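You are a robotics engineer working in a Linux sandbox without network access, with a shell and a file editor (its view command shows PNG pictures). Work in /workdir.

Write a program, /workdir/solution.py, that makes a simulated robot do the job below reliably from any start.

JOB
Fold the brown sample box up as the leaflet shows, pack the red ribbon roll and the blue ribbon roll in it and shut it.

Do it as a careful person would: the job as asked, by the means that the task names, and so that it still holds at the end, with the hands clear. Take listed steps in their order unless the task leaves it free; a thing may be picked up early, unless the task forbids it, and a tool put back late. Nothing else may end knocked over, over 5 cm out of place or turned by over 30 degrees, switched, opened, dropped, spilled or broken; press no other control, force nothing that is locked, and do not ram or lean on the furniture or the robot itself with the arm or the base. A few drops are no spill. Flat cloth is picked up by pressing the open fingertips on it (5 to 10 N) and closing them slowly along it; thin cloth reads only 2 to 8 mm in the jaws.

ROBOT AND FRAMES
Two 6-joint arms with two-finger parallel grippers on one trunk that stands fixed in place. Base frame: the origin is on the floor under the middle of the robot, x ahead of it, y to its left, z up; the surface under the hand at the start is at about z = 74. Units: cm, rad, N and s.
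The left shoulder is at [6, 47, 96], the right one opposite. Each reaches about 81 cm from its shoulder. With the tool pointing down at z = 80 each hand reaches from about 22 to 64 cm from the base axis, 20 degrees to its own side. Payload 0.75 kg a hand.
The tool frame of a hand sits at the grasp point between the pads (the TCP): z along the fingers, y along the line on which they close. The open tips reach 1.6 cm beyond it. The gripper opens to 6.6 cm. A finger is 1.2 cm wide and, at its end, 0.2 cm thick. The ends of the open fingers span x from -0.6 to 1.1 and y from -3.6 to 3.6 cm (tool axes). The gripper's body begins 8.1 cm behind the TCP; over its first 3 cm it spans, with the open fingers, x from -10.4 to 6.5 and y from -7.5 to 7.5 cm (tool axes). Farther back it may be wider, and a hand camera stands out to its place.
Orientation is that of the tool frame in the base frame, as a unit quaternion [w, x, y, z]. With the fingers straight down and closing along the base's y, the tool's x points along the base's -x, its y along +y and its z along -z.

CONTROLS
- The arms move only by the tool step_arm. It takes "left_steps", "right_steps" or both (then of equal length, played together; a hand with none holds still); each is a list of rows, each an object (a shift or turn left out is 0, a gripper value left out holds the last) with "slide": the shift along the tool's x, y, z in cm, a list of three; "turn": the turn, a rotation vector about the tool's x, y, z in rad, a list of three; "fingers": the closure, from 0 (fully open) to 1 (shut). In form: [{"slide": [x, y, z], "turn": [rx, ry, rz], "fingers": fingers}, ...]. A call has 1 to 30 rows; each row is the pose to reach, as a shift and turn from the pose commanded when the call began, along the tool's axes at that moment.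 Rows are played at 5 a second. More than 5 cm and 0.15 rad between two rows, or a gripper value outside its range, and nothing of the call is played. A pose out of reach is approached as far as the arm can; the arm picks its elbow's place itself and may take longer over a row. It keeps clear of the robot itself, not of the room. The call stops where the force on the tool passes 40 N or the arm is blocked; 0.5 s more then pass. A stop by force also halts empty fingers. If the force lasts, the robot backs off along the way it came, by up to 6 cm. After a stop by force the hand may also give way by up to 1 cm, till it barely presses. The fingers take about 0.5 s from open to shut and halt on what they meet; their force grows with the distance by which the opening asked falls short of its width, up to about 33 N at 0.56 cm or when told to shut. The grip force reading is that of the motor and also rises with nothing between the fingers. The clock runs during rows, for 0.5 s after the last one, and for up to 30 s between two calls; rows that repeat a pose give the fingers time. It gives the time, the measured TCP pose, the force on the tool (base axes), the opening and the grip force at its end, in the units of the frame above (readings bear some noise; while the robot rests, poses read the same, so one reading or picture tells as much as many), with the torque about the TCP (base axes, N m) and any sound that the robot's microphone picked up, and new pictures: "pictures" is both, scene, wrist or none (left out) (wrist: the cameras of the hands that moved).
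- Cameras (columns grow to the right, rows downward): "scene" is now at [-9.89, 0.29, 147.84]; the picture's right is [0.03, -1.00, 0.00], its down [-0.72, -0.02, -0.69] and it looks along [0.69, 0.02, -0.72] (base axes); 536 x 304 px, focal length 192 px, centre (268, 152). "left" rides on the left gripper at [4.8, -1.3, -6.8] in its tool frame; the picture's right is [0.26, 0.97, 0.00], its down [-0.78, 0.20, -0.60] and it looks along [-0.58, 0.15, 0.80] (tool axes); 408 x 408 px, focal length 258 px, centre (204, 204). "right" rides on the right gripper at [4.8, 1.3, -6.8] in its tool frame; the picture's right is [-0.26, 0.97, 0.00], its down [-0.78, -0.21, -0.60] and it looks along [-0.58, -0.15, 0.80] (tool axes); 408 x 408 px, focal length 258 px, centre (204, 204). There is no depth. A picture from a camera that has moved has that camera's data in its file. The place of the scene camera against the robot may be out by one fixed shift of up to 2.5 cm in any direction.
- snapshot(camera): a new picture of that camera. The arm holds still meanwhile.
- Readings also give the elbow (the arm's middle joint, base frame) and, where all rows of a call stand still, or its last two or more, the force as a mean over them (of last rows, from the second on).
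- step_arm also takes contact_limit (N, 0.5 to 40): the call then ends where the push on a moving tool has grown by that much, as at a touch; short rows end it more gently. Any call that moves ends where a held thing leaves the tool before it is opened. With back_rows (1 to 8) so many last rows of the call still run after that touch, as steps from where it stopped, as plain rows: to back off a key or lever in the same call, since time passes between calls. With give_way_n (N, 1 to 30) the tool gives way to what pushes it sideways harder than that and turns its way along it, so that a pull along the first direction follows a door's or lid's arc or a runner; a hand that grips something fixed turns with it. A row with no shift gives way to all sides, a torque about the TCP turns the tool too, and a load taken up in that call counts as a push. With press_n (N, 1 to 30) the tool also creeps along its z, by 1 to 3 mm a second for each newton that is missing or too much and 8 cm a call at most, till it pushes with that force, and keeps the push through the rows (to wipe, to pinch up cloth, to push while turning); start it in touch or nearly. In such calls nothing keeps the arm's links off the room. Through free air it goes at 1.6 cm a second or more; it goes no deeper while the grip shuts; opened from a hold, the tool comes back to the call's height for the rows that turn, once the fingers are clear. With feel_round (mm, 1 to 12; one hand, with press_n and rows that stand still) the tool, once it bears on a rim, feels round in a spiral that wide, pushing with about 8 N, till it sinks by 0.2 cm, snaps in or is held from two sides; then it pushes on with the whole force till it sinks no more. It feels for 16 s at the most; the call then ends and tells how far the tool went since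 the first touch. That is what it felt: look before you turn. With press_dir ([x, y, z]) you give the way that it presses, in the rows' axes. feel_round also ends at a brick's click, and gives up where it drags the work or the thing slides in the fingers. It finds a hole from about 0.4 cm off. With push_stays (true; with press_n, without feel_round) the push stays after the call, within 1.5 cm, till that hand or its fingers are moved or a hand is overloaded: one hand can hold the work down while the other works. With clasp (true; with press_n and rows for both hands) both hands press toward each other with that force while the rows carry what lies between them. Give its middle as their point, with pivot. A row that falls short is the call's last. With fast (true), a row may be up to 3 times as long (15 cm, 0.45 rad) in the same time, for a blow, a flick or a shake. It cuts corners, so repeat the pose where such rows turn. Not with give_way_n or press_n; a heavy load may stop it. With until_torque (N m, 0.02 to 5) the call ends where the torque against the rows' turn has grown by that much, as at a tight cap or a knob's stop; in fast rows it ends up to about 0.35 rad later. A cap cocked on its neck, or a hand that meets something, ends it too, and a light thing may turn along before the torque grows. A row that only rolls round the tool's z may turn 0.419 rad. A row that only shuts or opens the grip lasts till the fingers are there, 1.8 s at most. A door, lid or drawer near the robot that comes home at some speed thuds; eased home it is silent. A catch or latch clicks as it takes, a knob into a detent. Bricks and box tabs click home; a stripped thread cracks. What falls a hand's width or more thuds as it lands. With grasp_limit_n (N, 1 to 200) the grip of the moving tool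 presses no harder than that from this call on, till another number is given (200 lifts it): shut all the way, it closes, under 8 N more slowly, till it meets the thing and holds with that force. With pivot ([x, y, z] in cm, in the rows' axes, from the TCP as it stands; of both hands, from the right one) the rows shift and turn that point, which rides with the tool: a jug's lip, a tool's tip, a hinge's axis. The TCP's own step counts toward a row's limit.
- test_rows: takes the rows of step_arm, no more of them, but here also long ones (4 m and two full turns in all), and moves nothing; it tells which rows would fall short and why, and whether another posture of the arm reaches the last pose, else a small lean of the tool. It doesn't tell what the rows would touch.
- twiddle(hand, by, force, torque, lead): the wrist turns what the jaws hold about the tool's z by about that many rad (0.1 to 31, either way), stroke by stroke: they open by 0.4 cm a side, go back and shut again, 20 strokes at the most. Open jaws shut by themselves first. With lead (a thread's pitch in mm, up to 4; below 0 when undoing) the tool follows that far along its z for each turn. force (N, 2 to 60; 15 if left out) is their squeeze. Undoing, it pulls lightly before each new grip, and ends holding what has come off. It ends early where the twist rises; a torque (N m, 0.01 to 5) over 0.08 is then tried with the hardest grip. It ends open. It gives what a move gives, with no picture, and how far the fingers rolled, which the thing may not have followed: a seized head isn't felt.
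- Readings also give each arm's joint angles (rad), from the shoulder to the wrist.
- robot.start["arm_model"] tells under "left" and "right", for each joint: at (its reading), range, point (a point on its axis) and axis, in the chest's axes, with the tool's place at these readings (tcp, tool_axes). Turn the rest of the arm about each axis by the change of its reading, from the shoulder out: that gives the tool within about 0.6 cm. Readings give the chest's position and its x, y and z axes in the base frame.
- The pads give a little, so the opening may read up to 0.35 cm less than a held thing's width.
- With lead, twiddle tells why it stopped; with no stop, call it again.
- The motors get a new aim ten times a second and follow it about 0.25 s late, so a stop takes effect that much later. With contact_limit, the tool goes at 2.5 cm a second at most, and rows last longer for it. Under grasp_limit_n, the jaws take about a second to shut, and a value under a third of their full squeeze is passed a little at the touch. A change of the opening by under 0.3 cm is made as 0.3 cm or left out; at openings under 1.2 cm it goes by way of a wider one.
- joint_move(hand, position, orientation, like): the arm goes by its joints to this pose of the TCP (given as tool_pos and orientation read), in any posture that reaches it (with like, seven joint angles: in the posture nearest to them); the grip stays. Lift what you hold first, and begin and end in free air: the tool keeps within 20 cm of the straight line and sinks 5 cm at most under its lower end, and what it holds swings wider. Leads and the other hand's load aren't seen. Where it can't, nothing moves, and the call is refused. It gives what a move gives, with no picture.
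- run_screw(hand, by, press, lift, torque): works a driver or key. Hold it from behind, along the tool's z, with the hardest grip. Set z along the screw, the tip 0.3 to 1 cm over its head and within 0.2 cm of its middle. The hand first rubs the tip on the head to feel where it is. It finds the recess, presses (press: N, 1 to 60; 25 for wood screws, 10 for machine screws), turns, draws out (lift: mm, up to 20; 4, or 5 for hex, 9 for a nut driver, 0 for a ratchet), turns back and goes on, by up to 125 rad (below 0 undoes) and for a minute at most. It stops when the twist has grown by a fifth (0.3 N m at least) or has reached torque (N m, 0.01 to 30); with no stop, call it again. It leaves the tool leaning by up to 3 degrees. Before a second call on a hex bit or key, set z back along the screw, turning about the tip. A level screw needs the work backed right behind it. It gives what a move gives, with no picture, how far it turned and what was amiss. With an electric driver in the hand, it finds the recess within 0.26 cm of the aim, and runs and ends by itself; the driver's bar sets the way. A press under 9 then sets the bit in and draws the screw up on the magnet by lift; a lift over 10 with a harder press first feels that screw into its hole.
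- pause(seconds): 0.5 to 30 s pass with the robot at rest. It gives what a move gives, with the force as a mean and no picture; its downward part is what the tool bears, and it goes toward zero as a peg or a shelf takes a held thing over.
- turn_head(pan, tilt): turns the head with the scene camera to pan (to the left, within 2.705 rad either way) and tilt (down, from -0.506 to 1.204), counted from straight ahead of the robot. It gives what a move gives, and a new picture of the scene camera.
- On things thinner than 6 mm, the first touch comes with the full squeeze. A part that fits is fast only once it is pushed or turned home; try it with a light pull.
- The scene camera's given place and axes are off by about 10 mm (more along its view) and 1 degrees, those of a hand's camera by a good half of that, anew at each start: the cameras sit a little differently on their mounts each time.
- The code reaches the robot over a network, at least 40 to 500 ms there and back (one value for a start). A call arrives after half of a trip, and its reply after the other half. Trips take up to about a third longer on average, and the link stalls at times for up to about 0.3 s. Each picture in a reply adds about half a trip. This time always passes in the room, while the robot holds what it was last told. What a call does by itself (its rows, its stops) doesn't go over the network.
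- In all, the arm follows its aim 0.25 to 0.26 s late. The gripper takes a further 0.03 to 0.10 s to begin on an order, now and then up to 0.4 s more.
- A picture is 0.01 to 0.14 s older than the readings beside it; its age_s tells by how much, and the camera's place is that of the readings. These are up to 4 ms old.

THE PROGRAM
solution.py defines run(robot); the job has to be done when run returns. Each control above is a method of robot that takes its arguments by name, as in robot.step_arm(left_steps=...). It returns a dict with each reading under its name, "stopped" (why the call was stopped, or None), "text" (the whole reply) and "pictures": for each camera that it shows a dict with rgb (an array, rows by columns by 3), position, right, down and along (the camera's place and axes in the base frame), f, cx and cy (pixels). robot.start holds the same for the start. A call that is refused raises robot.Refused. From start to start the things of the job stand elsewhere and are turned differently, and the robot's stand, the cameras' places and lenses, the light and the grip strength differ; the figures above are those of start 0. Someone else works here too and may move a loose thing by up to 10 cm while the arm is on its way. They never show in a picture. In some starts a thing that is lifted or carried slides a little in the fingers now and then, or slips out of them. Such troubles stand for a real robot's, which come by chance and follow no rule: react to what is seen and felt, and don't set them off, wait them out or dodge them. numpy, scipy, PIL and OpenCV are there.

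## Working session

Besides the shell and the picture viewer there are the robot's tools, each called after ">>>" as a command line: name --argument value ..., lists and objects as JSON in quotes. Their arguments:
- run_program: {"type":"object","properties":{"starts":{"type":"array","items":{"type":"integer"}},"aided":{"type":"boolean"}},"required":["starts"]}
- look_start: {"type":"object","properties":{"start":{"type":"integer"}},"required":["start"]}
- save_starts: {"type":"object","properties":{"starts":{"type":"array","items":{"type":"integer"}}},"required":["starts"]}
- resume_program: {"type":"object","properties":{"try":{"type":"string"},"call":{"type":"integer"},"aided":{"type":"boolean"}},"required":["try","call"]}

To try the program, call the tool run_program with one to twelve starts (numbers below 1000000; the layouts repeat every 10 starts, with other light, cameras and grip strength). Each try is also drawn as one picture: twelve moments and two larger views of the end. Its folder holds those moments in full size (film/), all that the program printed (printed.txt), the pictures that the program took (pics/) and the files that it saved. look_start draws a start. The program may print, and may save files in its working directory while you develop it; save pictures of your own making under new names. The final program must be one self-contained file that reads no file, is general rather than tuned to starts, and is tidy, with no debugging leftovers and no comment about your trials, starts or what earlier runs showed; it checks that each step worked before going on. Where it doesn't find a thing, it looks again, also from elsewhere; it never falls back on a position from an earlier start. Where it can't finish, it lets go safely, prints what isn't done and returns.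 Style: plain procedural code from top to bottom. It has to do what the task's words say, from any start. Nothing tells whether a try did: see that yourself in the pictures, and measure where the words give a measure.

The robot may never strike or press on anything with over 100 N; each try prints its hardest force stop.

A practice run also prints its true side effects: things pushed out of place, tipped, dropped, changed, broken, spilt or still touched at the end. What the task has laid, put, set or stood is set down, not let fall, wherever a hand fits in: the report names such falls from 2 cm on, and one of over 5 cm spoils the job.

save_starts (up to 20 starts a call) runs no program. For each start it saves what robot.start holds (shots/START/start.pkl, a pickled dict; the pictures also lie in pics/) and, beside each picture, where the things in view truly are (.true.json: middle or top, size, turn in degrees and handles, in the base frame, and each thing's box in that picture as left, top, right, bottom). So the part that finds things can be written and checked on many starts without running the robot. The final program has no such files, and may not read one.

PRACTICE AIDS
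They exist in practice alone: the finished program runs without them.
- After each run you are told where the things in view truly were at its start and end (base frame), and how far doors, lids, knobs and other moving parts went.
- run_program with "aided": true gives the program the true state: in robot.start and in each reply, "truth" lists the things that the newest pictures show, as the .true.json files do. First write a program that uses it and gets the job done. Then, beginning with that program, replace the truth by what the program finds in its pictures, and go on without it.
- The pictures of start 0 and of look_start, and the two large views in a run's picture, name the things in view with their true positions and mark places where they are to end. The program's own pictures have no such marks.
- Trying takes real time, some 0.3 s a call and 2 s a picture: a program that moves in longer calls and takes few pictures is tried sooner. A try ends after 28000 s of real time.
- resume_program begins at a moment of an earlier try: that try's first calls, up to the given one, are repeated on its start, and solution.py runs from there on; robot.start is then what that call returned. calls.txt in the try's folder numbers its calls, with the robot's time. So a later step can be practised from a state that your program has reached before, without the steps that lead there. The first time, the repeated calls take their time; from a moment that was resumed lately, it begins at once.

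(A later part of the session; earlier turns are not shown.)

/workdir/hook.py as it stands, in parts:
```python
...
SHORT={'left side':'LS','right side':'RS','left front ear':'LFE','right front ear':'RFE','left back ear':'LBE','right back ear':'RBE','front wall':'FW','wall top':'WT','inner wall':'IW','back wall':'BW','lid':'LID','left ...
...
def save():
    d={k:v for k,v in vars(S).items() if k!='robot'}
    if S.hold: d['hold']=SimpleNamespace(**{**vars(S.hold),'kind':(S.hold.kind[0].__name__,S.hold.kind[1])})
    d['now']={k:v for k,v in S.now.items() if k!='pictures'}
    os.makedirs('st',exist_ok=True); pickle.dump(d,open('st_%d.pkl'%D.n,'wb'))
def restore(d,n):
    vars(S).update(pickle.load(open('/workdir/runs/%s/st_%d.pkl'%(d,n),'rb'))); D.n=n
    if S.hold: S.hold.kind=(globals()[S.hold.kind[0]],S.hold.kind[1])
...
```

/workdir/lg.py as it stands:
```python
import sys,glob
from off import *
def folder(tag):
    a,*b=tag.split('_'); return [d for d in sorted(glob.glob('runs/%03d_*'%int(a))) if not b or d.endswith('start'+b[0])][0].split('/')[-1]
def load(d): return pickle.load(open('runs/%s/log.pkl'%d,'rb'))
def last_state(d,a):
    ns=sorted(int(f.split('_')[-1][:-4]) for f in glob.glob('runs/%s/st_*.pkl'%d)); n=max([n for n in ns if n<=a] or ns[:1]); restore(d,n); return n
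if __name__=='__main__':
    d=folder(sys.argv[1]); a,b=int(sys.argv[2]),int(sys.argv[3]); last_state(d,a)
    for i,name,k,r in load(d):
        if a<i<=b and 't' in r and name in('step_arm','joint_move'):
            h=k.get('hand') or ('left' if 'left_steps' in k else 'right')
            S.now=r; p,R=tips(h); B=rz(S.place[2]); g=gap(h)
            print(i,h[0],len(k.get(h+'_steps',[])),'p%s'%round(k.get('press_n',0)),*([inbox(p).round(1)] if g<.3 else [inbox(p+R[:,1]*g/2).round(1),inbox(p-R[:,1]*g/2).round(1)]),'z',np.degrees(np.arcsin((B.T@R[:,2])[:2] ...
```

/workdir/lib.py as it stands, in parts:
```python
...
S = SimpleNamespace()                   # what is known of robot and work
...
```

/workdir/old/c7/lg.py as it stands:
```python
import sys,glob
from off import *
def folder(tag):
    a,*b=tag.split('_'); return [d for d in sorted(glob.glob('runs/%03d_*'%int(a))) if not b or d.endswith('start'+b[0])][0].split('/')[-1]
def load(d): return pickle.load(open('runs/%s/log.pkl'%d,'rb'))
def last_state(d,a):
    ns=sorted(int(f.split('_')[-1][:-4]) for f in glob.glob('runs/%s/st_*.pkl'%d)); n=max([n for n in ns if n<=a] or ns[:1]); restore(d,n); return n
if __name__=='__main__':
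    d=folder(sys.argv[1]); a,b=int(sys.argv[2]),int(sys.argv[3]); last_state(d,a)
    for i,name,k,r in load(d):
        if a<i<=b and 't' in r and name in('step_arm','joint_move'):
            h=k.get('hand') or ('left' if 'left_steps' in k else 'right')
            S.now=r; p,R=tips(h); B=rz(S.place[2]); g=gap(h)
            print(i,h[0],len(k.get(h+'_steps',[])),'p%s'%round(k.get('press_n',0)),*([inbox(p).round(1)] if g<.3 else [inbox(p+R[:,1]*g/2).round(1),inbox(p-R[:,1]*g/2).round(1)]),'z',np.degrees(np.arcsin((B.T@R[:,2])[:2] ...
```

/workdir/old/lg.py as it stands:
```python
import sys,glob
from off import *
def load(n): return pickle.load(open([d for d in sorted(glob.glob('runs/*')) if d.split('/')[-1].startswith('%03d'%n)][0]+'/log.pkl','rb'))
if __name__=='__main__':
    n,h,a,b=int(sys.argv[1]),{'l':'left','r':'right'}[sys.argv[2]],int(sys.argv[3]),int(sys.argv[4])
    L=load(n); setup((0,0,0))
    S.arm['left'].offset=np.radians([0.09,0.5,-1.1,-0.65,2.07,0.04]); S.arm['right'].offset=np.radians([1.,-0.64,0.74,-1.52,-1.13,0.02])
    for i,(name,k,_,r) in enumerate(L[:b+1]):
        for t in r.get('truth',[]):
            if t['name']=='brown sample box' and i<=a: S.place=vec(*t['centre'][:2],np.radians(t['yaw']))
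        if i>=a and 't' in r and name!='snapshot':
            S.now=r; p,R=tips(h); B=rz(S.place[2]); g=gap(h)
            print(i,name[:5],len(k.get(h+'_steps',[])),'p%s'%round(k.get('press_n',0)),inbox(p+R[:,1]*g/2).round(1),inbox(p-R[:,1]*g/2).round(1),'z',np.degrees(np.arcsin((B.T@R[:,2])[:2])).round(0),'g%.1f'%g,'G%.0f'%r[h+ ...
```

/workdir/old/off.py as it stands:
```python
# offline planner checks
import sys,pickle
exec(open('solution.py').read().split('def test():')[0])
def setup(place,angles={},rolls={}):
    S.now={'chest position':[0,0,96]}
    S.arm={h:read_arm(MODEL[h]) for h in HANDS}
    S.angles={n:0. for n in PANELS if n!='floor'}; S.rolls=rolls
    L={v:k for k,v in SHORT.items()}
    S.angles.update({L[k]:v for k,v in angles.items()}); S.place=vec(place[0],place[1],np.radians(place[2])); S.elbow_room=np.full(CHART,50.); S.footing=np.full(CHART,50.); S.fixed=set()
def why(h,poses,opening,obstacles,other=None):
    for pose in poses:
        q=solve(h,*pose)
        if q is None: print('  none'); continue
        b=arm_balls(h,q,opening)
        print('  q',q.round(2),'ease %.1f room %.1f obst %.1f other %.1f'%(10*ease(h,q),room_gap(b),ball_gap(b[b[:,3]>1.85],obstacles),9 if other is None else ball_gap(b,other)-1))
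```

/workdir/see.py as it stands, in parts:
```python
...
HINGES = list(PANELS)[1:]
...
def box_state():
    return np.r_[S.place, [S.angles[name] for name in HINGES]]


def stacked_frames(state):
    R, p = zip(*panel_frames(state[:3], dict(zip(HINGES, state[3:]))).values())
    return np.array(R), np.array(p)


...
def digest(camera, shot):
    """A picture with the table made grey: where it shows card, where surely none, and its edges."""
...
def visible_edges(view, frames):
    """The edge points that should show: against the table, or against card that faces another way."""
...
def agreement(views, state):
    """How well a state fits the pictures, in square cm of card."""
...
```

```bash
cd /workdir && head -3 runs/071_start1/calls.txt; wc -l runs/071_start1/calls.txt; for n in 1 20 61 76 105 128 152 168 181 214 500 983; do echo $(grep -E "^$n " runs/070_start1/calls.txt) "|" $(grep -E "^$n " runs/071_start1/calls.txt); done; head -5 runs/071_start1/dev.txt | cut -c1-200
```

```text
1 1.1 s turn_head
2 3.7 s joint_move
3 6.3 s joint_move
1039 runs/071_start1/calls.txt
1 1.1 s turn_head | 1 1.1 s turn_head
20 29.0 s joint_move | 20 29.0 s joint_move
61 81.6 s snapshot | 61 81.6 s snapshot
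76 104.4 s snapshot | 76 104.3 s snapshot
105 152.5 s snapshot | 105 152.2 s snapshot
128 191.9 s snapshot | 128 191.3 s snapshot
152 232.8 s snapshot | 152 232.6 s snapshot
168 261.0 s snapshot | 168 260.8 s snapshot
181 283.6 s snapshot | 181 283.7 s snapshot
214 339.9 s snapshot | 214 341.8 s snapshot
500 814.5 s step_arm | 500 814.9 s step_arm
983 1628.5 s snapshot | 983 1627.2 s snapshot
983 lift_lid
983   arrange plan_lid 0.7 cpu20
985 BOX MOVED
985 UPSET in lift_lid ['held:1398', 'approach:1047', 'arrive:1042']
985 withdraw
```

```bash
cd /workdir && cat > rv.py <<'EOF'
# re-view a look: rv.py RUN_START N HINGE
from lg import *
def views_at(d,n,L=None):
    L=L or load(d); restore(d,n); views=[]
    last=[r for i,_,k,r in L if i<=n and 't' in r and 'left_joint angles' in r][-1]
    for i,name,k,r in L:
        if n-3<i<=n and name=='snapshot':
            S.now=last; views.append(digest(k['camera'],r['pictures'][k['camera']]))
    T={}
    for i,name,k,r in L:
        if n-4<i<=n:
            for t in r.get('truth',[]): T[t['name'].replace('brown sample box','').strip()]=t
    return views,T
def draw(views,state,f='v/a.png',sc=2):
    ims=[]
    for v in views:
        im=np.ascontiguousarray(np.clip(v.rgb*150,0,255).astype(np.uint8)[...,::-1]); e=visible_edges(v,stacked_frames(state))
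        x0,y0=np.maximum(e.uv.min(0)-20,0).astype(int); x1,y1=(e.uv.max(0)+20).astype(int); k=sc*2 if v.camera=='scene' else sc
        im=cv2.resize(im,None,fx=k,fy=k,interpolation=cv2.INTER_CUBIC)
        for uv,o in zip(e.uv,e.outer): cv2.circle(im,tuple(((uv+.5)*k).astype(int)),1,(0,255,0) if o else (255,0,255),-1)
        ims.append(im[y0*k:y1*k,x0*k:x1*k])
    H=max(i.shape[0] for i in ims); cv2.imwrite(f,np.hstack([np.pad(i,((0,H-i.shape[0]),(0,4),(0,0))) for i in ims]))
if __name__=='__main__':
    d=folder(sys.argv[1]); n=int(sys.argv[2]); name={v:k for k,v in SHORT.items()}[sys.argv[3]]
    views,T=views_at(d,n); st=box_state(); k=3+HINGES.index(name); print('fit',st[k],'true',T.get(name,{}).get('now'))
    for v in views:
        a=np.array([agreement([v],np.r_[st[:k],x,st[k+1:]]) for x in range(0,121,8)]); print(v.camera,(a-a.max()).round(0))
    draw(views,st)
EOF
python rv.py 70_1 983 FL; cp v/a.png v/b.png; python rv.py 70_6 502 IW; python - <<'EOF'
import cv2,numpy as np
a,b=cv2.imread('/workdir/v/b.png'),cv2.imread('/workdir/v/a.png'); W=max(a.shape[1],b.shape[1])
im=np.vstack([np.pad(i,((0,4),(0,W-i.shape[1]),(0,0))) for i in (a,b)]); cv2.imwrite('/workdir/v/a.png',cv2.resize(im,None,fx=.8,fy=.8,interpolation=cv2.INTER_AREA)); print(im.shape)
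EOF
```

```text
fit 58.907185920465864 true 81.4
scene [-28. -29. -30. -28. -14. -13.  -8.  -3.  -0.  -1.   0.  -6. -12. -17. -21. -23.]
left [-5. -4. -4. -4.  0.  0.  0.  0.  0.  0.  0.  0.  0.  0. -0. -0.]
right [-91. -84. -74. -63. -47. -32. -16.   0.  -7.  -3.  -8. -12. -13. -13. -13. -13.]
fit 10.050772564548783 true 27.7
scene [ -4.  -3.  -3.  -9.   0.  -8. -25. -34. -43. -51. -58. -63. -66. -67. -67. -67.]
left [ -0.   0.   0.  -0.  -3. -12. -21. -23. -23. -16. -17. -23. -26. -26. -27. -27.]
right [-0. -0. -0. -0.  0.  0.  0.  0.  0.  0.  0.  0.  0. -0. -0. -0.]
(1008, 1612, 3)
```

View /workdir/v/a.png

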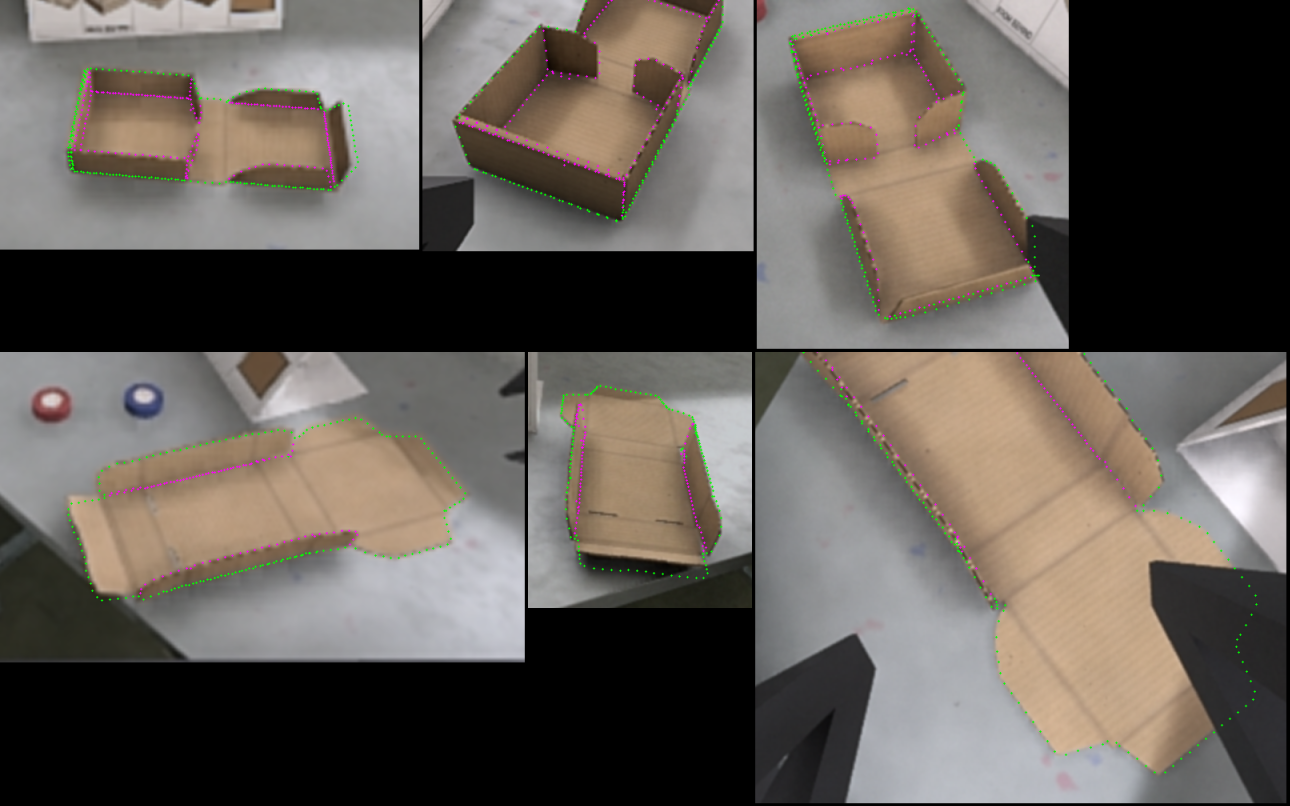

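```bash
cd /workdir; ls; wc -l lib.py motion.py box.py see.py look.py steps.py front.py lid.py pack.py main.py hook.py; cat mk.sh; cat x1.py
```

```text
an.py
ba.py
box.py
cal.py
cs.py
dev.py
dev.txt
dv.py
e1.py
e2.py
e3.py
e4.py
e5.py
e6.py
e7.py
fing.py
front.py
hook.py
k1.py
lg.py
lg2.py
lib.py
lid.py
look.py
m1.py
m2.py
m3.py
m4.py
m5.py
main.py
mk.sh
mock.py
mont.py
motion.py
o1.py
o2.py
o3.py
o4.py
o5.py
o6.py
o7.py
off.py
old
pack.py
pics
runs
rv.py
see.py
shots
sol_study.py
solution.py
st1.txt
st2.txt
start0
steps.py
study.py
t1.py
top.py
top2.py
top3.py
tpl.pkl
tru.py
v
v1.py
v2.py
v3.py
v4.py
v5.py
v6.py
v7.py
v8.py
vw.py
x1.py
x2.py
x3.py
x4.py
x5.py
x6.py
x7.py
  167 lib.py
  180 motion.py
  101 box.py
  278 see.py
  301 look.py
  311 steps.py
  246 front.py
  195 lid.py
   89 pack.py
  137 main.py
  102 hook.py
 2107 total
#!/bin/sh
cat lib.py motion.py box.py see.py look.py steps.py front.py lid.py pack.py main.py hook.py $1 > solution.py && python -c "import ast;ast.parse(open('solution.py').read())"
D.verbose={'shut_lid','lift_lid','raise_back_wall'}
def test(): resume('070_start1',983,fold_back_wall,pack_rolls,shut_box)
```

```bash
cd /workdir; cat lib.py motion.py box.py
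```

```text
import re
from types import SimpleNamespace

import cv2
import numpy as np
from scipy.spatial.transform import Rotation

HANDS = ('left', 'right')
OTHER = {'left': 'right', 'right': 'left'}
MIRROR = {'left': -1, 'right': 1}
TABLE = 74.0
DECK = 18., 83.                         # front and top of the robot's own deck
CHART = 90, 140                         # extent of the maps of the table
UP = np.array([0., 0., 1.])
TIP = np.array([.39, 0., 1.6])          # midway between the fingertips, tool frame
FULL_GAP = 6.6
SAG = np.radians([.3, .16, .17, .3, .3, 0])         # give of each joint per N m
DRAG = np.radians([.22, .75, .55, .3, .3, .35])     # lag of each joint from friction
S = SimpleNamespace()                   # what is known of robot and work


class GiveUp(Exception):
    """The job can't be finished."""


class Upset(Exception):
    """A piece of work has to be broken off: a thing was moved, a place is out of reach, or a force stopped the hand."""


# ---------------------------------------------------------------- geometry

def vec(*a):
    return np.array(a, float)


def unit(v):
    return v / np.linalg.norm(v)


def rot(v):
    return cv2.Rodrigues(np.asarray(v, float))[0]


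def rotvec(R):
    return Rotation.from_matrix(R).as_rotvec()


def about(axis, degrees):
    return rot(np.asarray(axis, float) * np.radians(degrees))


def rz(a):
    c, s = np.cos(a), np.sin(a)
    return np.array([[c, -s, 0], [s, c, 0], [0, 0, 1]])


def ry(a):
    c, s = np.cos(a), np.sin(a)
    return np.array([[c, 0, s], [0, 1, 0], [-s, 0, c]])


def frame(z, y):
    """Tool orientation with the fingers along z, closing along y."""
    z = unit(np.asarray(z, float))
    y = unit(y - z * (y @ z))
    return np.array([np.cross(y, z), y, z]).T


# ---------------------------------------------------------------- arm model

def read_arm(model):
    point, at = np.array(model['point']), model['at']
    upper, fore = point[3] - point[1], point[5] - point[3]
    radial = np.cross(model['axis'][1], UP)
    return SimpleNamespace(
        shoulder=point[1] + np.round(S.now['chest position']),
        upper=np.linalg.norm(upper), fore=np.linalg.norm(fore),
        hand=np.linalg.norm(model['tcp'] - point[5]),
        bend=np.arctan2(upper @ radial, upper[2]) - at[1],
        limits=np.delete(model['range'], 2, 0), offset=np.zeros(6), gap=FULL_GAP)


def chain(h, q):
    """TCP, orientation, and a point on each joint's axis with that axis."""
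    arm, s = S.arm[h], MIRROR[h]
    waist = rz(s * q[0])
    fore = waist @ ry(q[1] + q[2])
    rolled = fore @ rz(s * q[3])
    R = rolled @ ry(q[4]) @ rz(s * q[5])
    elbow = arm.shoulder + arm.upper * (waist @ ry(q[1] + arm.bend))[:, 2]
    wrist = elbow + arm.fore * fore[:, 2]
    points = np.array([arm.shoulder, arm.shoulder, elbow, wrist, wrist, wrist])
    axes = np.array([s * UP, waist[:, 1], waist[:, 1], s * fore[:, 2], rolled[:, 1], s * R[:, 2]])
    return wrist + arm.hand * R[:, 2], R, points, axes


def solve(h, tip, R):
    """Joint angles that put the fingertips there, or None if too far."""
    arm, s = S.arm[h], MIRROR[h]
    w = tip - R @ TIP - arm.hand * R[:, 2] - arm.shoulder
    d = np.linalg.norm(w)
    if not 8 < d < arm.upper + arm.fore:
        return None
    azimuth, line = np.arctan2(w[1], w[0]), np.arccos(w[2] / d)
    a1 = line - np.arccos((d * d + arm.upper ** 2 - arm.fore ** 2) / (2 * d * arm.upper))
    a2 = line + np.arccos((d * d + arm.fore ** 2 - arm.upper ** 2) / (2 * d * arm.fore))
    m = (rz(azimuth) @ ry(a2)).T @ R
    return vec(s * azimuth, a1 - arm.bend, a2 - a1 + arm.bend, s * np.arctan2(m[1, 2], m[0, 2]),
               np.arccos(np.clip(m[2, 2], -1, 1)), s * np.arctan2(m[2, 1], -m[2, 0]))


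def ease(h, q):
    """How far (rad) the posture is from a joint's end, a stretched elbow or a straight wrist."""
    if q is None:
        return -1.
    low, high = S.arm[h].limits.T
    return min((q - low).min(), (high - q).min(), (q[2] - .3) / 2, q[4] - .2)


def weight_torque(h, q):
    p, R, points, axes = chain(h, q)
    masses = ((.8, .3 * points[1] + .7 * points[2], 1), (.32, .75 * points[2] + .25 * points[3], 2),
              (.41, .22 * points[2] + .78 * points[3], 3), (.12, points[4], 4),
              (.55, p - 11 * R[:, 2] - 1.5 * R[:, 0], 5))
    torque = np.zeros(6)
    for mass, centre, last in masses:
        moment = np.cross(centre - points[:last + 1], -.0981 * mass * UP)
        torque[:last + 1] += (moment * axes[:last + 1]).sum(1)
    return torque


def hand_balls(gap):
    """The hand as balls (x, y, z, radius) in the tool frame."""
    balls = [(0, y, -9.8, 1.9) for y in (-6, -4, -2, 0, 2, 4, 6)]
    balls += [(0, 0, z, 3.3) for z in (-13, -16.5, -20)]
    balls += [(-4.5, 0, -12, 2.6), (-7.7, 0, -11, 3), (2.5, 0, -9.5, 2.2), (4.8, 0, -8.2, 2.5)]
    for s in (-1, 1):
        balls += [(x, s * (gap / 2 + y), z, r) for x, y, z, r in
                  ((.3, .5, -.2, 1), (.15, .8, -2, 1.55), (-.8, 1.3, -4.2, 1.6), (.8, 1.3, -4.2, 1.6),
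                   (-1.4, 1.7, -6.8, 1.9), (1.1, 1.7, -6.8, 1.9))]
    return np.array(balls, float)


def arm_balls(h, q, gap):
    p, R, points, _ = chain(h, q)
    hand = hand_balls(gap)
    hand[:, :3] = hand[:, :3] @ R.T + p
    fore = [(*(points[3] + k * (points[2] - points[3])), 3) for k in (.15, .3, .45, .6)]
    return np.vstack([hand, fore])


def ball_gap(a, b):
    return (np.linalg.norm(a[:, None, :3] - b[None, :, :3], axis=2) - a[:, None, 3] - b[None, :, 3]).min()


def mapped(chart, points):
    """A map of the table, one cell to the cm, read at these points."""
    cells = np.clip(np.round(np.atleast_2d(points)[:, :2]) + (0, CHART[1] // 2), 0, np.subtract(CHART, 1)).astype(int)
    return chart[cells[:, 0], cells[:, 1]]


def room_gap(balls):
    """Clearance of a hand, fingers aside, from the table, the robot's deck and what stands behind the work."""
    body = balls[balls[:, 3] > 1.85]
    deck = np.hypot(np.maximum(body[:, 0] - DECK[0], 0), np.maximum(body[:, 2] - DECK[1], 0))
    behind = mapped(S.elbow_room, body) + (body[:, 2] - TABLE) / 3
    return (np.min([body[:, 2] - TABLE, deck, behind], 0) - body[:, 3]).min()


# ---------------------------------------------------------------- moving

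def call(name, **arguments):
    reply = getattr(S.robot, name)(**arguments)
    if 't' in reply:
        S.now = reply
    S.clicks += str(reply.get('heard')).count('click')
    return reply


def joints(h):
    return np.delete(S.now[h + '_joint angles'], 2)


def tips(h):
    """Where the fingertips are, and how the hand is turned."""
    p, R = chain(h, joints(h) + S.arm[h].offset)[:2]
    return p + R @ TIP, R


def gap(h):
    return S.now[h + '_finger_gap']


def take_stock(h):
    """Start afresh from the measured pose."""
    arm = S.arm[h]
    arm.q, arm.lag, arm.pose = joints(h), np.zeros(6), tips(h)
    arm.sent, arm.lead = chain(h, arm.q)[:2], np.zeros(3)


def command(h, tip, R):
    """The pose to ask for so that the soft arm gets its fingertips there."""
    arm = S.arm[h]
    q = solve(h, tip, R)
    if q is None:
        raise Upset
    q = q - arm.offset
    arm.lag = np.clip(arm.lag + (q - arm.q) / .002, -1, 1)
    arm.q, arm.pose = q, (tip, R)
    return chain(h, q - SAG * weight_torque(h, q) + DRAG * arm.lag)[:2]


def goto(h, tip, R):
    """A move by the joints through free air."""
    arm = S.arm[h]
    first, sent = joints(h), command(h, tip, R)
    arm.lead = np.zeros(3)
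    try:
        reply = call('joint_move', hand=h, position=sent[0].tolist(), like=np.insert(arm.q, 2, 0).tolist(),
                     orientation=np.roll(Rotation.from_matrix(sent[1]).as_quat(), 1).tolist())
    except S.robot.Refused:
        steps = np.linspace(first, arm.q, int(np.abs(arm.q - first).max() / .1) + 2)[1:-1]
        play(h, between(arm.sent, [chain(h, q)[:2] for q in steps] + [sent], 4, 8), None, 1)
        return
    arm.sent = sent
    if reply['stopped']:
        take_stock(h)
        raise Upset


def between(start, way, step, degrees):
    poses, (p0, R0) = [], start
    for p, R in way:
        turn = rotvec(R0.T @ R)
        n = int(max(np.linalg.norm(p - p0) / step, np.degrees(np.linalg.norm(turn)) / degrees) + .999) or 1
        poses += [(p0 + (p - p0) * k / n, R0 @ rot(turn * k / n)) for k in range(1, n + 1)]
        p0, R0 = p, R
    return poses


def play(h, poses, gaps, hold, press=0, **options):
    """Send commanded poses as rows."""
    arm = S.arm[h]
    gaps = np.broadcast_to(arm.gap if gaps is None else gaps, len(poses))
    rows = list(zip(poses, gaps))
    rows += rows[-1:] * hold
    while rows:
        (p0, R0), part = arm.sent, rows[:30]
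        steps = [{'slide': (R0.T @ (p - p0)).tolist(), 'turn': rotvec(R0.T @ R).tolist(),
                  'fingers': float(np.clip(1 - g / FULL_GAP, 0, 1))} for (p, R), g in part]
        if press:
            options.update(press_n=float(press), press_dir=(tips(h)[1].T @ -UP).tolist())
        stopped = call('step_arm', **{h + '_steps': steps}, **options)['stopped'] or ''
        row = re.search(r'row (\d+)', stopped)
        done = min(max(int(row[1]), 1), len(part)) if row else len(part)
        arm.sent, arm.gap = part[done - 1]
        rows = rows[done:]
        if stopped and 'left the tool' not in stopped:
            take_stock(h)
            raise Upset


def follow(h, way, step=3., degrees=6., gaps=None, hold=0, **options):
    """Take the fingertips through these poses."""
    poses = [command(h, *pose) for pose in between(S.arm[h].pose, way, step, degrees)]
    play(h, poses, gaps, hold, **options)


def nudge(h, way=None, press=0, gaps=None, hold=0, **options):
    """Rows counted from the last aim, for work in touch; with press the force sets the height."""
    arm = S.arm[h]
    (tip0, R0), (p0, sent) = arm.pose, arm.sent
    way = way or [arm.pose]
    poses = [(p0 + sent @ R0.T @ (tip - tip0 - (R - R0) @ TIP), sent @ R0.T @ R) for tip, R in way]
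    arm.pose = way[-1]
    play(h, poses, gaps, hold, press, **options)


def swung(pose, point, axis, degrees):
    turn = about(axis, degrees)
    return point + turn @ (pose[0] - point), turn @ pose[1]


def swing(h, point, axis, degrees, step):
    n = int(abs(degrees) / step + .999) or 1
    return [swung(S.arm[h].pose, point, axis, degrees * k / n) for k in range(1, n + 1)]


def lift(h, rise, gaps=None):
    tip, R = S.arm[h].pose
    nudge(h, between((tip, R), [(tip + rise * UP, R)], 1.5, 6), gaps=gaps)
    goto(h, *tips(h))


def drifting(poses, shift):
    return [(p + shift * (k + 1) / len(poses), R) for k, (p, R) in enumerate(poses)]


def slide(h, shift, press, rows=4, **options):
    nudge(h, drifting([S.arm[h].pose] * rows, shift), press, **options)


def bear_down(h, force):
    """Touch down and press. The arm is drawn in meanwhile, or its give would shove the work away."""
    home = unit((S.arm[h].shoulder - tips(h)[0]) * (1, 1, 0))
    nudge(h, press=6, hold=7)
    steps = int((force - 6) / 9 + .999)
    for k in range(1, steps + 1):
        slide(h, home * .05 * (force - 6) / steps, 6 + (force - 6) * k / steps, 3, hold=1)


def strive(h, tip, R, opening=0., tries=1, most=4., **options):
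    """Move against a resistance: the aim is led on by as much as the soft arm stays behind.
    Returns how far short the fingertips end."""
    arm = S.arm[h]
    for _ in range(tries):
        part = between(arm.pose, [(tip + arm.lead, R)], .6, 4)
        gaps = np.linspace(arm.gap, opening, len(part) + 1)[1:]
        play(h, [command(h, *pose) for pose in part], gaps, 0, **options)
        short = tip - tips(h)[0]
        arm.lead = arm.lead + short - np.clip(short, -.25, .25)
        arm.lead *= most / max(most, np.linalg.norm(arm.lead))
        if np.linalg.norm(short) < .5:
            break
    return np.linalg.norm(short)


def withdraw():
    """Let go and draw both hands back from the work."""
    S.busy, S.hold = set(), None
    for h in HANDS:
        for _ in range(2):
            take_stock(h)
            tip, R = tips(h)
            if tip[2] > TABLE + 21:
                break
            try:
                if h == S.laden:
                    nudge(h, press=4, hold=29)
                    S.laden, tip = None, tips(h)[0]
                    take_stock(h)
                nudge(h, gaps=min(gap(h) + 1.5, FULL_GAP), hold=2)
                back = tip - 4 * R[:, 2] + UP
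                follow(h, [(back, R), (back + 6 * UP, R)], 1.2)
                break
            except Upset:
                pass


# ---------------------------------------------------------------- the box

def mirrored(half):
    return half + [(-x, y) for x, y in half[::-1]]


def make_panels():
    """The blank: x across, y towards the lid. Each panel has a parent, a point on its crease,
    the way it sticks out from there, and an outline."""
    panels = {
        'floor': (None, (0, 0), (0, 0), mirrored([(7.6, -8.15), (7.6, 8.15)])),
        'front wall': ('floor', (0, -8.15), (0, -1), mirrored([(7.7, -13.1), (7.7, -8.15)])),
        'wall top': ('front wall', (0, -13.1), (0, -1), mirrored([(7.45, -13.75), (7.45, -13.1)])),
        'inner wall': ('wall top', (0, -13.75), (0, -1), mirrored([(7.1, -18.5), (7.39, -13.75)])),
        'back wall': ('floor', (0, 8.15), (0, 1), mirrored([(7.7, 8.15), (7.7, 13.05)])),
        'lid': ('back wall', (0, 13.05), (0, 1), mirrored([(7.3, 13.05), (7.3, 28.3)])),
        'lid flap': ('lid', (0, 28.3), (0, 1), mirrored([(6.82, 28.3), (5.55, 32.69)]))}
    for name, s in (('right', 1), ('left', -1)):
        side = name + ' side'
        for key, parent, crease, out, outline in (
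                (side, 'floor', (7.6, 0), (1, 0), [(7.6, -7.85), (12.6, -7.85), (12.6, 7.85), (7.6, 7.85)]),
                (name + ' front ear', side, (10.15, -7.85), (0, -1),
                 [(7.9, -13.83), (11.41, -13.83), (12.4, -11.83), (12.4, -7.85), (7.9, -7.85)]),
                (name + ' back ear', side, (10.15, 7.85), (0, 1),
                 [(7.9, 7.85), (12.4, 7.85), (12.4, 11.58), (11.41, 13.58), (7.9, 13.58)]),
                (name + ' lid wing', 'lid', (7.3, 22.3), (1, 0),
                 [(7.3, 13.6), (8.2, 14.1), (9, 14.68), (10, 15.9), (11.32, 18.31), (11.32, 26.3), (7.3, 27.9)])):
            panels[key] = (parent, (s * crease[0], crease[1]), (s * out[0], out[1]),
                           [(s * x, y) for x, y in outline][::s])
    for name, (parent, crease, out, outline) in panels.items():
        crease, out = vec(*crease, CARD / 2), vec(*out, 0)
        outline = np.array([(x, y, CARD / 2) for x, y in outline])
        panels[name] = SimpleNamespace(parent=parent, crease=crease, out=out, axis=np.cross(out, UP),
                                       outline=outline, width=((outline - crease) @ out).max())
    return panels


CARD = .3
ROLL_WIDTH, ROLL_HEIGHT = 5.6, 1.9
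COLOURS = 'red', 'blue'
SIDES = {1: 'right', -1: 'left'}
PANELS = make_panels()


def panel_frames(place, angles):
    """Turn and shift that take each panel from the flat blank to where it is."""
    frames = {'floor': (rz(place[2]), vec(place[0], place[1], TABLE))}
    for name, panel in PANELS.items():
        if panel.parent:
            R, p = frames[panel.parent]
            fold = about(panel.axis, angles[name])
            frames[name] = R @ fold, p + R @ (panel.crease - fold @ panel.crease)
    return frames


def at(x, y, z=0.):
    """A point given in the box's own axes."""
    return rz(S.place[2]) @ vec(x, y, z) + vec(S.place[0], S.place[1], TABLE)


def way(x, y, z=0.):
    return rz(S.place[2]) @ vec(x, y, z)


def crease_of(name):
    """Middle of a panel's crease, its outward way when unfolded, and its axis."""
    panel = PANELS[name]
    R, p = panel_frames(S.place, S.angles)[panel.parent]
    return p + R @ panel.crease, R @ panel.out, R @ panel.axis


def work_balls(without=()):
    """Raised card edges and loose rolls, as balls."""
    points = []
    for name, (R, p) in panel_frames(S.place, S.angles).items():
        if name not in without:
            corners = PANELS[name].outline @ R.T + p
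            for a, b in zip(corners, np.roll(corners, 1, 0)):
                points += list(np.linspace(a, b, int(np.linalg.norm(b - a) / 2) + 2))
    balls = [(*p, .2) for p in points if p[2] > TABLE + .8]
    return np.array(balls + [(*p, TABLE, 3.2) for p in S.rolls.values()] + [(0, 0, 0, 0)])


def comfort(h, poses, opening, obstacles, other=None):
    """The least margin (cm, or tenths of a rad) along these poses."""
    least, last = 9., None
    for pose in poses:
        q = solve(h, *pose)
        least = min(least, 10 * ease(h, q))
        if least < 0:
            return least
        if last is not None and np.abs(q - last).max() > 1.6:
            return -1.
        last = q
        balls = arm_balls(h, q, opening)
        least = min(least, room_gap(balls), ball_gap(balls[balls[:, 3] > 1.85], obstacles))
        if other is not None:
            least = min(least, ball_gap(balls, other) - .4)
    return least
```

```bash
cd /workdir; cat see.py
```

```text
# ---------------------------------------------------------------- matching the box to pictures
# The box's state is one vector: x, y, turn, then the angle of each crease. The cameras' errors are
# another: turn and shift of the scene camera, then turn, shift and joint offsets for each hand.

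HINGES = list(PANELS)[1:]
CAMERAS = {'scene': slice(0, 6), 'left': slice(6, 18), 'right': slice(18, 30)}
ERROR_SPREAD = np.array([.02] * 3 + [2.] * 3 + ([.01] * 3 + [.4] * 3 + [.015] * 3 + [.03, .03, .05]) * 2)
WARM = .22          # log of red over blue, halfway from the table to the card


def make_rim():
    """Points along all edges of the panels: the panel's number, the point, and the ways along and out."""
    rim = []
    for k, (name, panel) in enumerate(PANELS.items()):
        for a, b in zip(panel.outline, np.roll(panel.outline, -1, 0)):
            n = int(np.linalg.norm(b - a) / .9) or 1
            for point in np.linspace(a, b, 2 * n + 1)[1::2]:
                tab = name == 'inner wall' and point[1] < -18.4 and 2.5 < abs(point[0]) < 5.9
                rim.append((k, point - (0, .28 * tab, 0), unit(b - a), np.cross(unit(b - a), UP)))
    return [np.array(column) for column in zip(*rim)]


RIM_PANEL, RIM_POINT, RIM_ALONG, RIM_OUT = make_rim()
CORNERS = np.array([np.pad(p.outline, ((0, 7 - len(p.outline)), (0, 0)), 'edge') for p in PANELS.values()])
SPANS = np.roll(CORNERS, -1, 1) - CORNERS
FENCES = np.dstack([-SPANS[..., 1], SPANS[..., 0], np.cross(CORNERS, SPANS)[..., 2]])


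def box_state():
    return np.r_[S.place, [S.angles[name] for name in HINGES]]


def stacked_frames(state):
    R, p = zip(*panel_frames(state[:3], dict(zip(HINGES, state[3:]))).values())
    return np.array(R), np.array(p)


def eye(view, errors=None):
    """A camera's axes and place, corrected."""
    e = (S.errors if errors is None else errors)[CAMERAS[view.camera]]
    if view.camera == 'scene':
        return view.R @ rot(e[:3]), view.p + e[3:]
    tcp, R = chain(view.camera, view.q + e[6:])[:2]
    return R @ view.R @ rot(e[:3]), tcp + R @ (view.p + e[3:6])


def pixels(view, seen):
    """Where points given in the camera's axes show."""
    return view.centre + view.f * seen[..., :2] / np.maximum(seen[..., 2:], 1)


def project(view, points):
    return pixels(view, (points - view.eye[1]) @ view.eye[0])


def ground(view, uv, height=0.):
    """The points at this height over the table that show at these pixels."""
    ray = np.insert((uv - view.centre) / view.f, 2, 1, -1) @ view.eye[0].T
    return view.eye[1] + ray * (TABLE + height - view.eye[1][2]) / np.minimum(ray[..., 2:], -.01)


def sample(image, uv):
    uv = uv.astype(np.float32)
    return cv2.remap(image, uv[..., 0], uv[..., 1], cv2.INTER_LINEAR)


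def robot_mask(view, shape):
    mask = np.zeros(shape, np.uint8)
    for h in HANDS:
        q = joints(h) + S.arm[h].offset
        points = chain(h, q)[2]
        upper = np.c_[np.linspace(points[2], points[1], 9), np.full(9, 4.)]
        fore = np.c_[np.linspace(points[2], points[3], 9), np.full(9, 3.5)]
        balls = np.vstack([arm_balls(h, q, gap(h)), upper, fore])
        seen = (balls[:, :3] - view.eye[1]) @ view.eye[0]
        for uv, depth, radius in zip(pixels(view, seen), seen[:, 2], balls[:, 3]):
            if depth > radius + 1.5:
                cv2.circle(mask, (int(uv[0]), int(uv[1])), int(view.f * radius / depth), 1, -1)
    return mask > 0


def digest(camera, shot):
    """A picture with the table made grey: where it shows card, where surely none, and its edges."""
    view = SimpleNamespace(camera=camera, f=shot['f'], centre=vec(shot['cx'], shot['cy']) - .5,
                           R=np.array([shot['right'], shot['down'], shot['along']]).T, p=vec(*shot['position']))
    if camera != 'scene':
        view.q = joints(camera)
        tcp, R = chain(camera, view.q)[:2]
        view.R, view.p = R.T @ view.R, R.T @ (view.p - tcp)
    view.eye = eye(view)
    rgb = cv2.GaussianBlur(shot['rgb'].astype(np.float32), (0, 0), .6) + 4
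    grid = np.dstack(np.mgrid[:rgb.shape[0], :rgb.shape[1]][::-1])
    view.hidden = hidden = robot_mask(view, rgb.shape[:2]) | (ground(view, grid, DECK[1] - TABLE)[..., 0] < DECK[0] + 1)
    spots = ground(view, grid)
    grey = rgb[~hidden & (np.hypot(spots[..., 0] - 45, spots[..., 1] / 2) < 24) & (rgb[..., 1] > 85)
               & (rgb[..., 0] < 1.43 * rgb[..., 2])]
    if len(grey) > 500:
        S.white[camera] = np.median(grey, 0)
    view.rgb = rgb = rgb / S.white[camera]
    view.warm = np.log(rgb[..., 0] / rgb[..., 2])
    yellow = np.log(rgb[..., 1] / rgb[..., 2]) - .57 * view.warm
    card = (view.warm > WARM) & (np.abs(yellow) < .06 + .15 * view.warm) & (rgb[..., 0] > .27)
    clear = (np.abs(view.warm) <= WARM) & (rgb[..., 1] > .5)
    view.card = (card * 1. - clear).astype(np.float32) * ~hidden
    view.stray = cv2.dilate(((rgb[..., 0] < .2) | hidden).astype(np.float32), np.ones((5, 5)))
    shade = np.log(rgb[..., 1])
    gx, gy = (cv2.Sobel(shade, -1, *d, scale=.125) for d in ((1, 0), (0, 1)))
    view.edges = cv2.GaussianBlur(np.dstack([gx * gx, 2 * gx * gy, gy * gy]), (0, 0), .8)
    view.scale = view.f / np.linalg.norm(view.eye[1] - vec(42, 0, TABLE))
    return view


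def picture(camera):
    return digest(camera, call('snapshot', camera=camera)['pictures'][camera])


def silhouette(view, frames):
    R, p = frames
    mask = np.zeros(view.card.shape, np.uint8)
    for corners in project(view, CORNERS @ R.transpose(0, 2, 1) + p[:, None]):
        cv2.fillConvexPoly(mask, (16 * corners).astype(np.int32), 1, shift=4)
    return mask


def nearest_hits(rays, R, p):
    """The panel that each ray meets first and at what multiple of the ray; all in the camera's axes."""
    local, origin = rays @ R, -np.einsum('ki,kij->kj', p, R)
    t = (CARD / 2 - origin[:, 2:]) / (local[..., 2] + 1e-9)
    hits = origin[:, None] + t[..., None] * local
    hits[..., 2] = 1
    t[(t < 0) | ((FENCES @ hits.transpose(0, 2, 1)).min(1) < -1e-6)] = np.inf
    return t.argmin(0), t.min(0)


def visible_edges(view, frames):
    """The edge points that should show: against the table, or against card that faces another way."""
    R, p = view.eye[0].T @ frames[0], (frames[1] - view.eye[1]) @ view.eye[0]
    own = R[RIM_PANEL]
    point, along, out = (np.einsum('nij,nj->ni', own, v) for v in (RIM_POINT, RIM_ALONG, RIM_OUT))
    point += p[RIM_PANEL]
    far = np.linalg.norm(point, axis=1)
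    across = np.cross(point, along)
    length = np.linalg.norm(across, axis=1) + 1e-9
    across *= (np.sign((across * out).sum(1)) / length)[:, None]
    face = np.sign((across * own[..., 2]).sum(1)) * CARD / 2
    panel, t = nearest_hits(np.vstack([point + .5 * across, point - .02 * across]), R, p)
    beyond, (depth, before) = panel[:len(point)], (t.reshape(2, -1) - 1) * far
    normal = across[:, :2] / (np.linalg.norm(across[:, :2], axis=1, keepdims=True) + 1e-9)
    outer = np.isinf(depth)
    inner = ~outer & (depth > -.8) & (np.abs((R[beyond, :, 2] * own[..., 2]).sum(1)) < .87)
    shown = (outer | inner) & (before > -.5) & (point[:, 2] > 5)
    face *= outer
    uv = pixels(view, point + face[:, None] * own[..., 2])
    return SimpleNamespace(panel=RIM_PANEL[shown], point=(RIM_POINT + face[:, None] * UP)[shown], uv=uv[shown],
                           normal=normal[shown], outer=outer[shown], length=(length / far)[shown])


def edge_strength(view, uv, normal):
    x, y = normal[..., 0], normal[..., 1]
    energy = (sample(view.edges, uv) * np.stack([x * x, x * y, y * y], -1)).sum(-1)
    return np.sqrt(np.maximum(energy, 0))


def agreement(views, state):
    """How well a state fits the pictures, in square cm of card."""
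    frames, total = stacked_frames(state), 0
    for view in views:
        total += cv2.sumElems(view.card * silhouette(view, frames))[0] / view.scale ** 2
        edges = visible_edges(view, frames)
        if len(edges.uv):
            strength = np.minimum(edge_strength(view, edges.uv[None], edges.normal[None])[0] / .06, 1) - .45
            seen = (sample(view.stray, edges.uv[None])[0] < .5) * np.abs(sample(view.card, edges.uv[None])[0])
            total += (strength * seen * edges.length)[~edges.outer].sum()
    return total


def align(view, state):
    """The shift in the picture at which the box's outline fits best, and how well."""
    mask = silhouette(view, stacked_frames(state))
    x, y, w, h = cv2.boundingRect(mask)
    if w * h == 0:
        return 0, np.zeros(2)
    reach = 50
    field = np.pad(view.card, reach)[y:y + h + 2 * reach, x:x + w + 2 * reach]
    fits = cv2.matchTemplate(field, mask[y:y + h, x:x + w].astype(np.float32), cv2.TM_CCORR)
    _, best, _, where = cv2.minMaxLoc(fits)
    return best, vec(*where) - reach


def measure_edges(view, frames, reach, shift):
    """For each edge point, the nearest such edge in the picture."""
    edges = visible_edges(view, frames)
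    if not len(edges.uv):
        return edges
    steps = np.arange(-reach - 2.5, reach + 2.6, .5)
    uv = edges.uv[:, None] + shift + edges.normal[:, None] * steps[:, None]
    warm, card = sample(view.warm, uv) - WARM, sample(view.card, uv)
    strength = edge_strength(view, uv, edges.normal[:, None])
    before, here, after = strength[:, 4:-6], strength[:, 5:-5], strength[:, 6:-4]
    crossing = (warm[:, 5:-5] > 0) & (warm[:, 6:-4] <= 0) & (card[:, 2:-8] > .5) & (card[:, 10:] < -.5)
    peak = ((here > before) & (here >= after) & (here > np.maximum(.03, .6 * here.max(1, keepdims=True)))
            & (sample(view.stray, uv)[:, 5:-5] < .5) & (card[:, :-10] + card[:, 10:] > .5))
    outer = edges.outer[:, None]
    part = np.where(outer, warm[:, 5:-5] / (warm[:, 5:-5] - warm[:, 6:-4] + 1e-9),
                    (before - after) / 2 / (before - 2 * here + after - 1e-9))
    offsets = np.where(np.where(outer, crossing, peak), steps[5:-5] + .5 * part, np.inf)
    offset = offsets[np.arange(len(offsets)), np.abs(offsets).argmin(1)]
    found = np.isfinite(offset)
    edges.uv = edges.uv + shift + edges.normal * np.where(found, offset, 0)[:, None]
    return SimpleNamespace(**{key: value[found] for key, value in vars(edges).items()})


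def improve(residuals, z):
    """One Gauss-Newton step, and the weight that the data give the result."""
    now = residuals(z)
    slopes = np.array([residuals(z + step) - now for step in 1e-4 * np.eye(len(z))]).T / 1e-4
    return z - np.linalg.lstsq(slopes, now, rcond=None)[0], slopes.T @ slopes


def refine(views, state, spread, reaches, calibrating=False, shifts=None):
    """Least squares on the edges. Returns the state and the median miss in pixels."""
    free, first, old = spread > 0, state, S.errors
    count, z = free.sum(), np.zeros(free.sum() + calibrating * len(old))

    def unpack(z):
        state = first.copy()
        state[free] += z[:count] * spread[free]
        return state, old + z[count:] * ERROR_SPREAD if calibrating else old

    def misses(z):
        state, errors = unpack(z)
        R, p = stacked_frames(state)
        for view, edges in found:
            axes, place = eye(view, errors) if calibrating else view.eye
            points = np.einsum('nij,nj->ni', R[edges.panel], edges.point) + p[edges.panel]
            yield ((pixels(view, (points - place) @ axes) - edges.uv) * edges.normal).sum(1)

    def residuals(z):
        return np.concatenate([z[:count], S.known @ z[count:] if calibrating else [], weights * np.concatenate(list(misses(z)))])

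    for reach in reaches:
        state, S.errors = unpack(z)
        found = []
        for k, view in enumerate(views):
            view.eye = eye(view)
            found.append((view, measure_edges(view, stacked_frames(state), max(2, round(reach * view.scale)),
                                              shifts[k] if shifts else 0)))
        shifts = None
        trust = np.concatenate([np.where(e.outer, 1, .5) * e.length / (.6 + .15 * v.scale) for v, e in found])
        width = np.concatenate([np.full(len(e.uv), .3 + reach * v.scale / 4) for v, e in found])
        for _ in range(3):
            miss = np.concatenate(list(misses(z)))
            weights = trust / np.sqrt(1 + (miss / (width + np.median(np.abs(miss)))) ** 2)
            z, weight = improve(residuals, z)
    state, S.errors = unpack(z)
    for view in views:
        view.eye = eye(view)
    covariance = np.linalg.inv(weight)
    if calibrating:
        S.known = np.linalg.cholesky(np.linalg.inv(covariance[count:, count:])).T
    return state, np.median(np.abs(miss))


def search(view, state, turns):
    """The best place for the box, far and wide, in one picture."""
    best, choice = -np.inf, state
    for turn in turns:
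        trial = state.copy()
        trial[2] += np.radians(turn)
        for _ in range(3):
            score, shift = align(view, trial)
            middle = vec(*trial[:2], TABLE)
            trial[:2] = ground(view, project(view, middle) + shift)[:2]
        if score > best:
            best, choice = score, trial
    return choice
```

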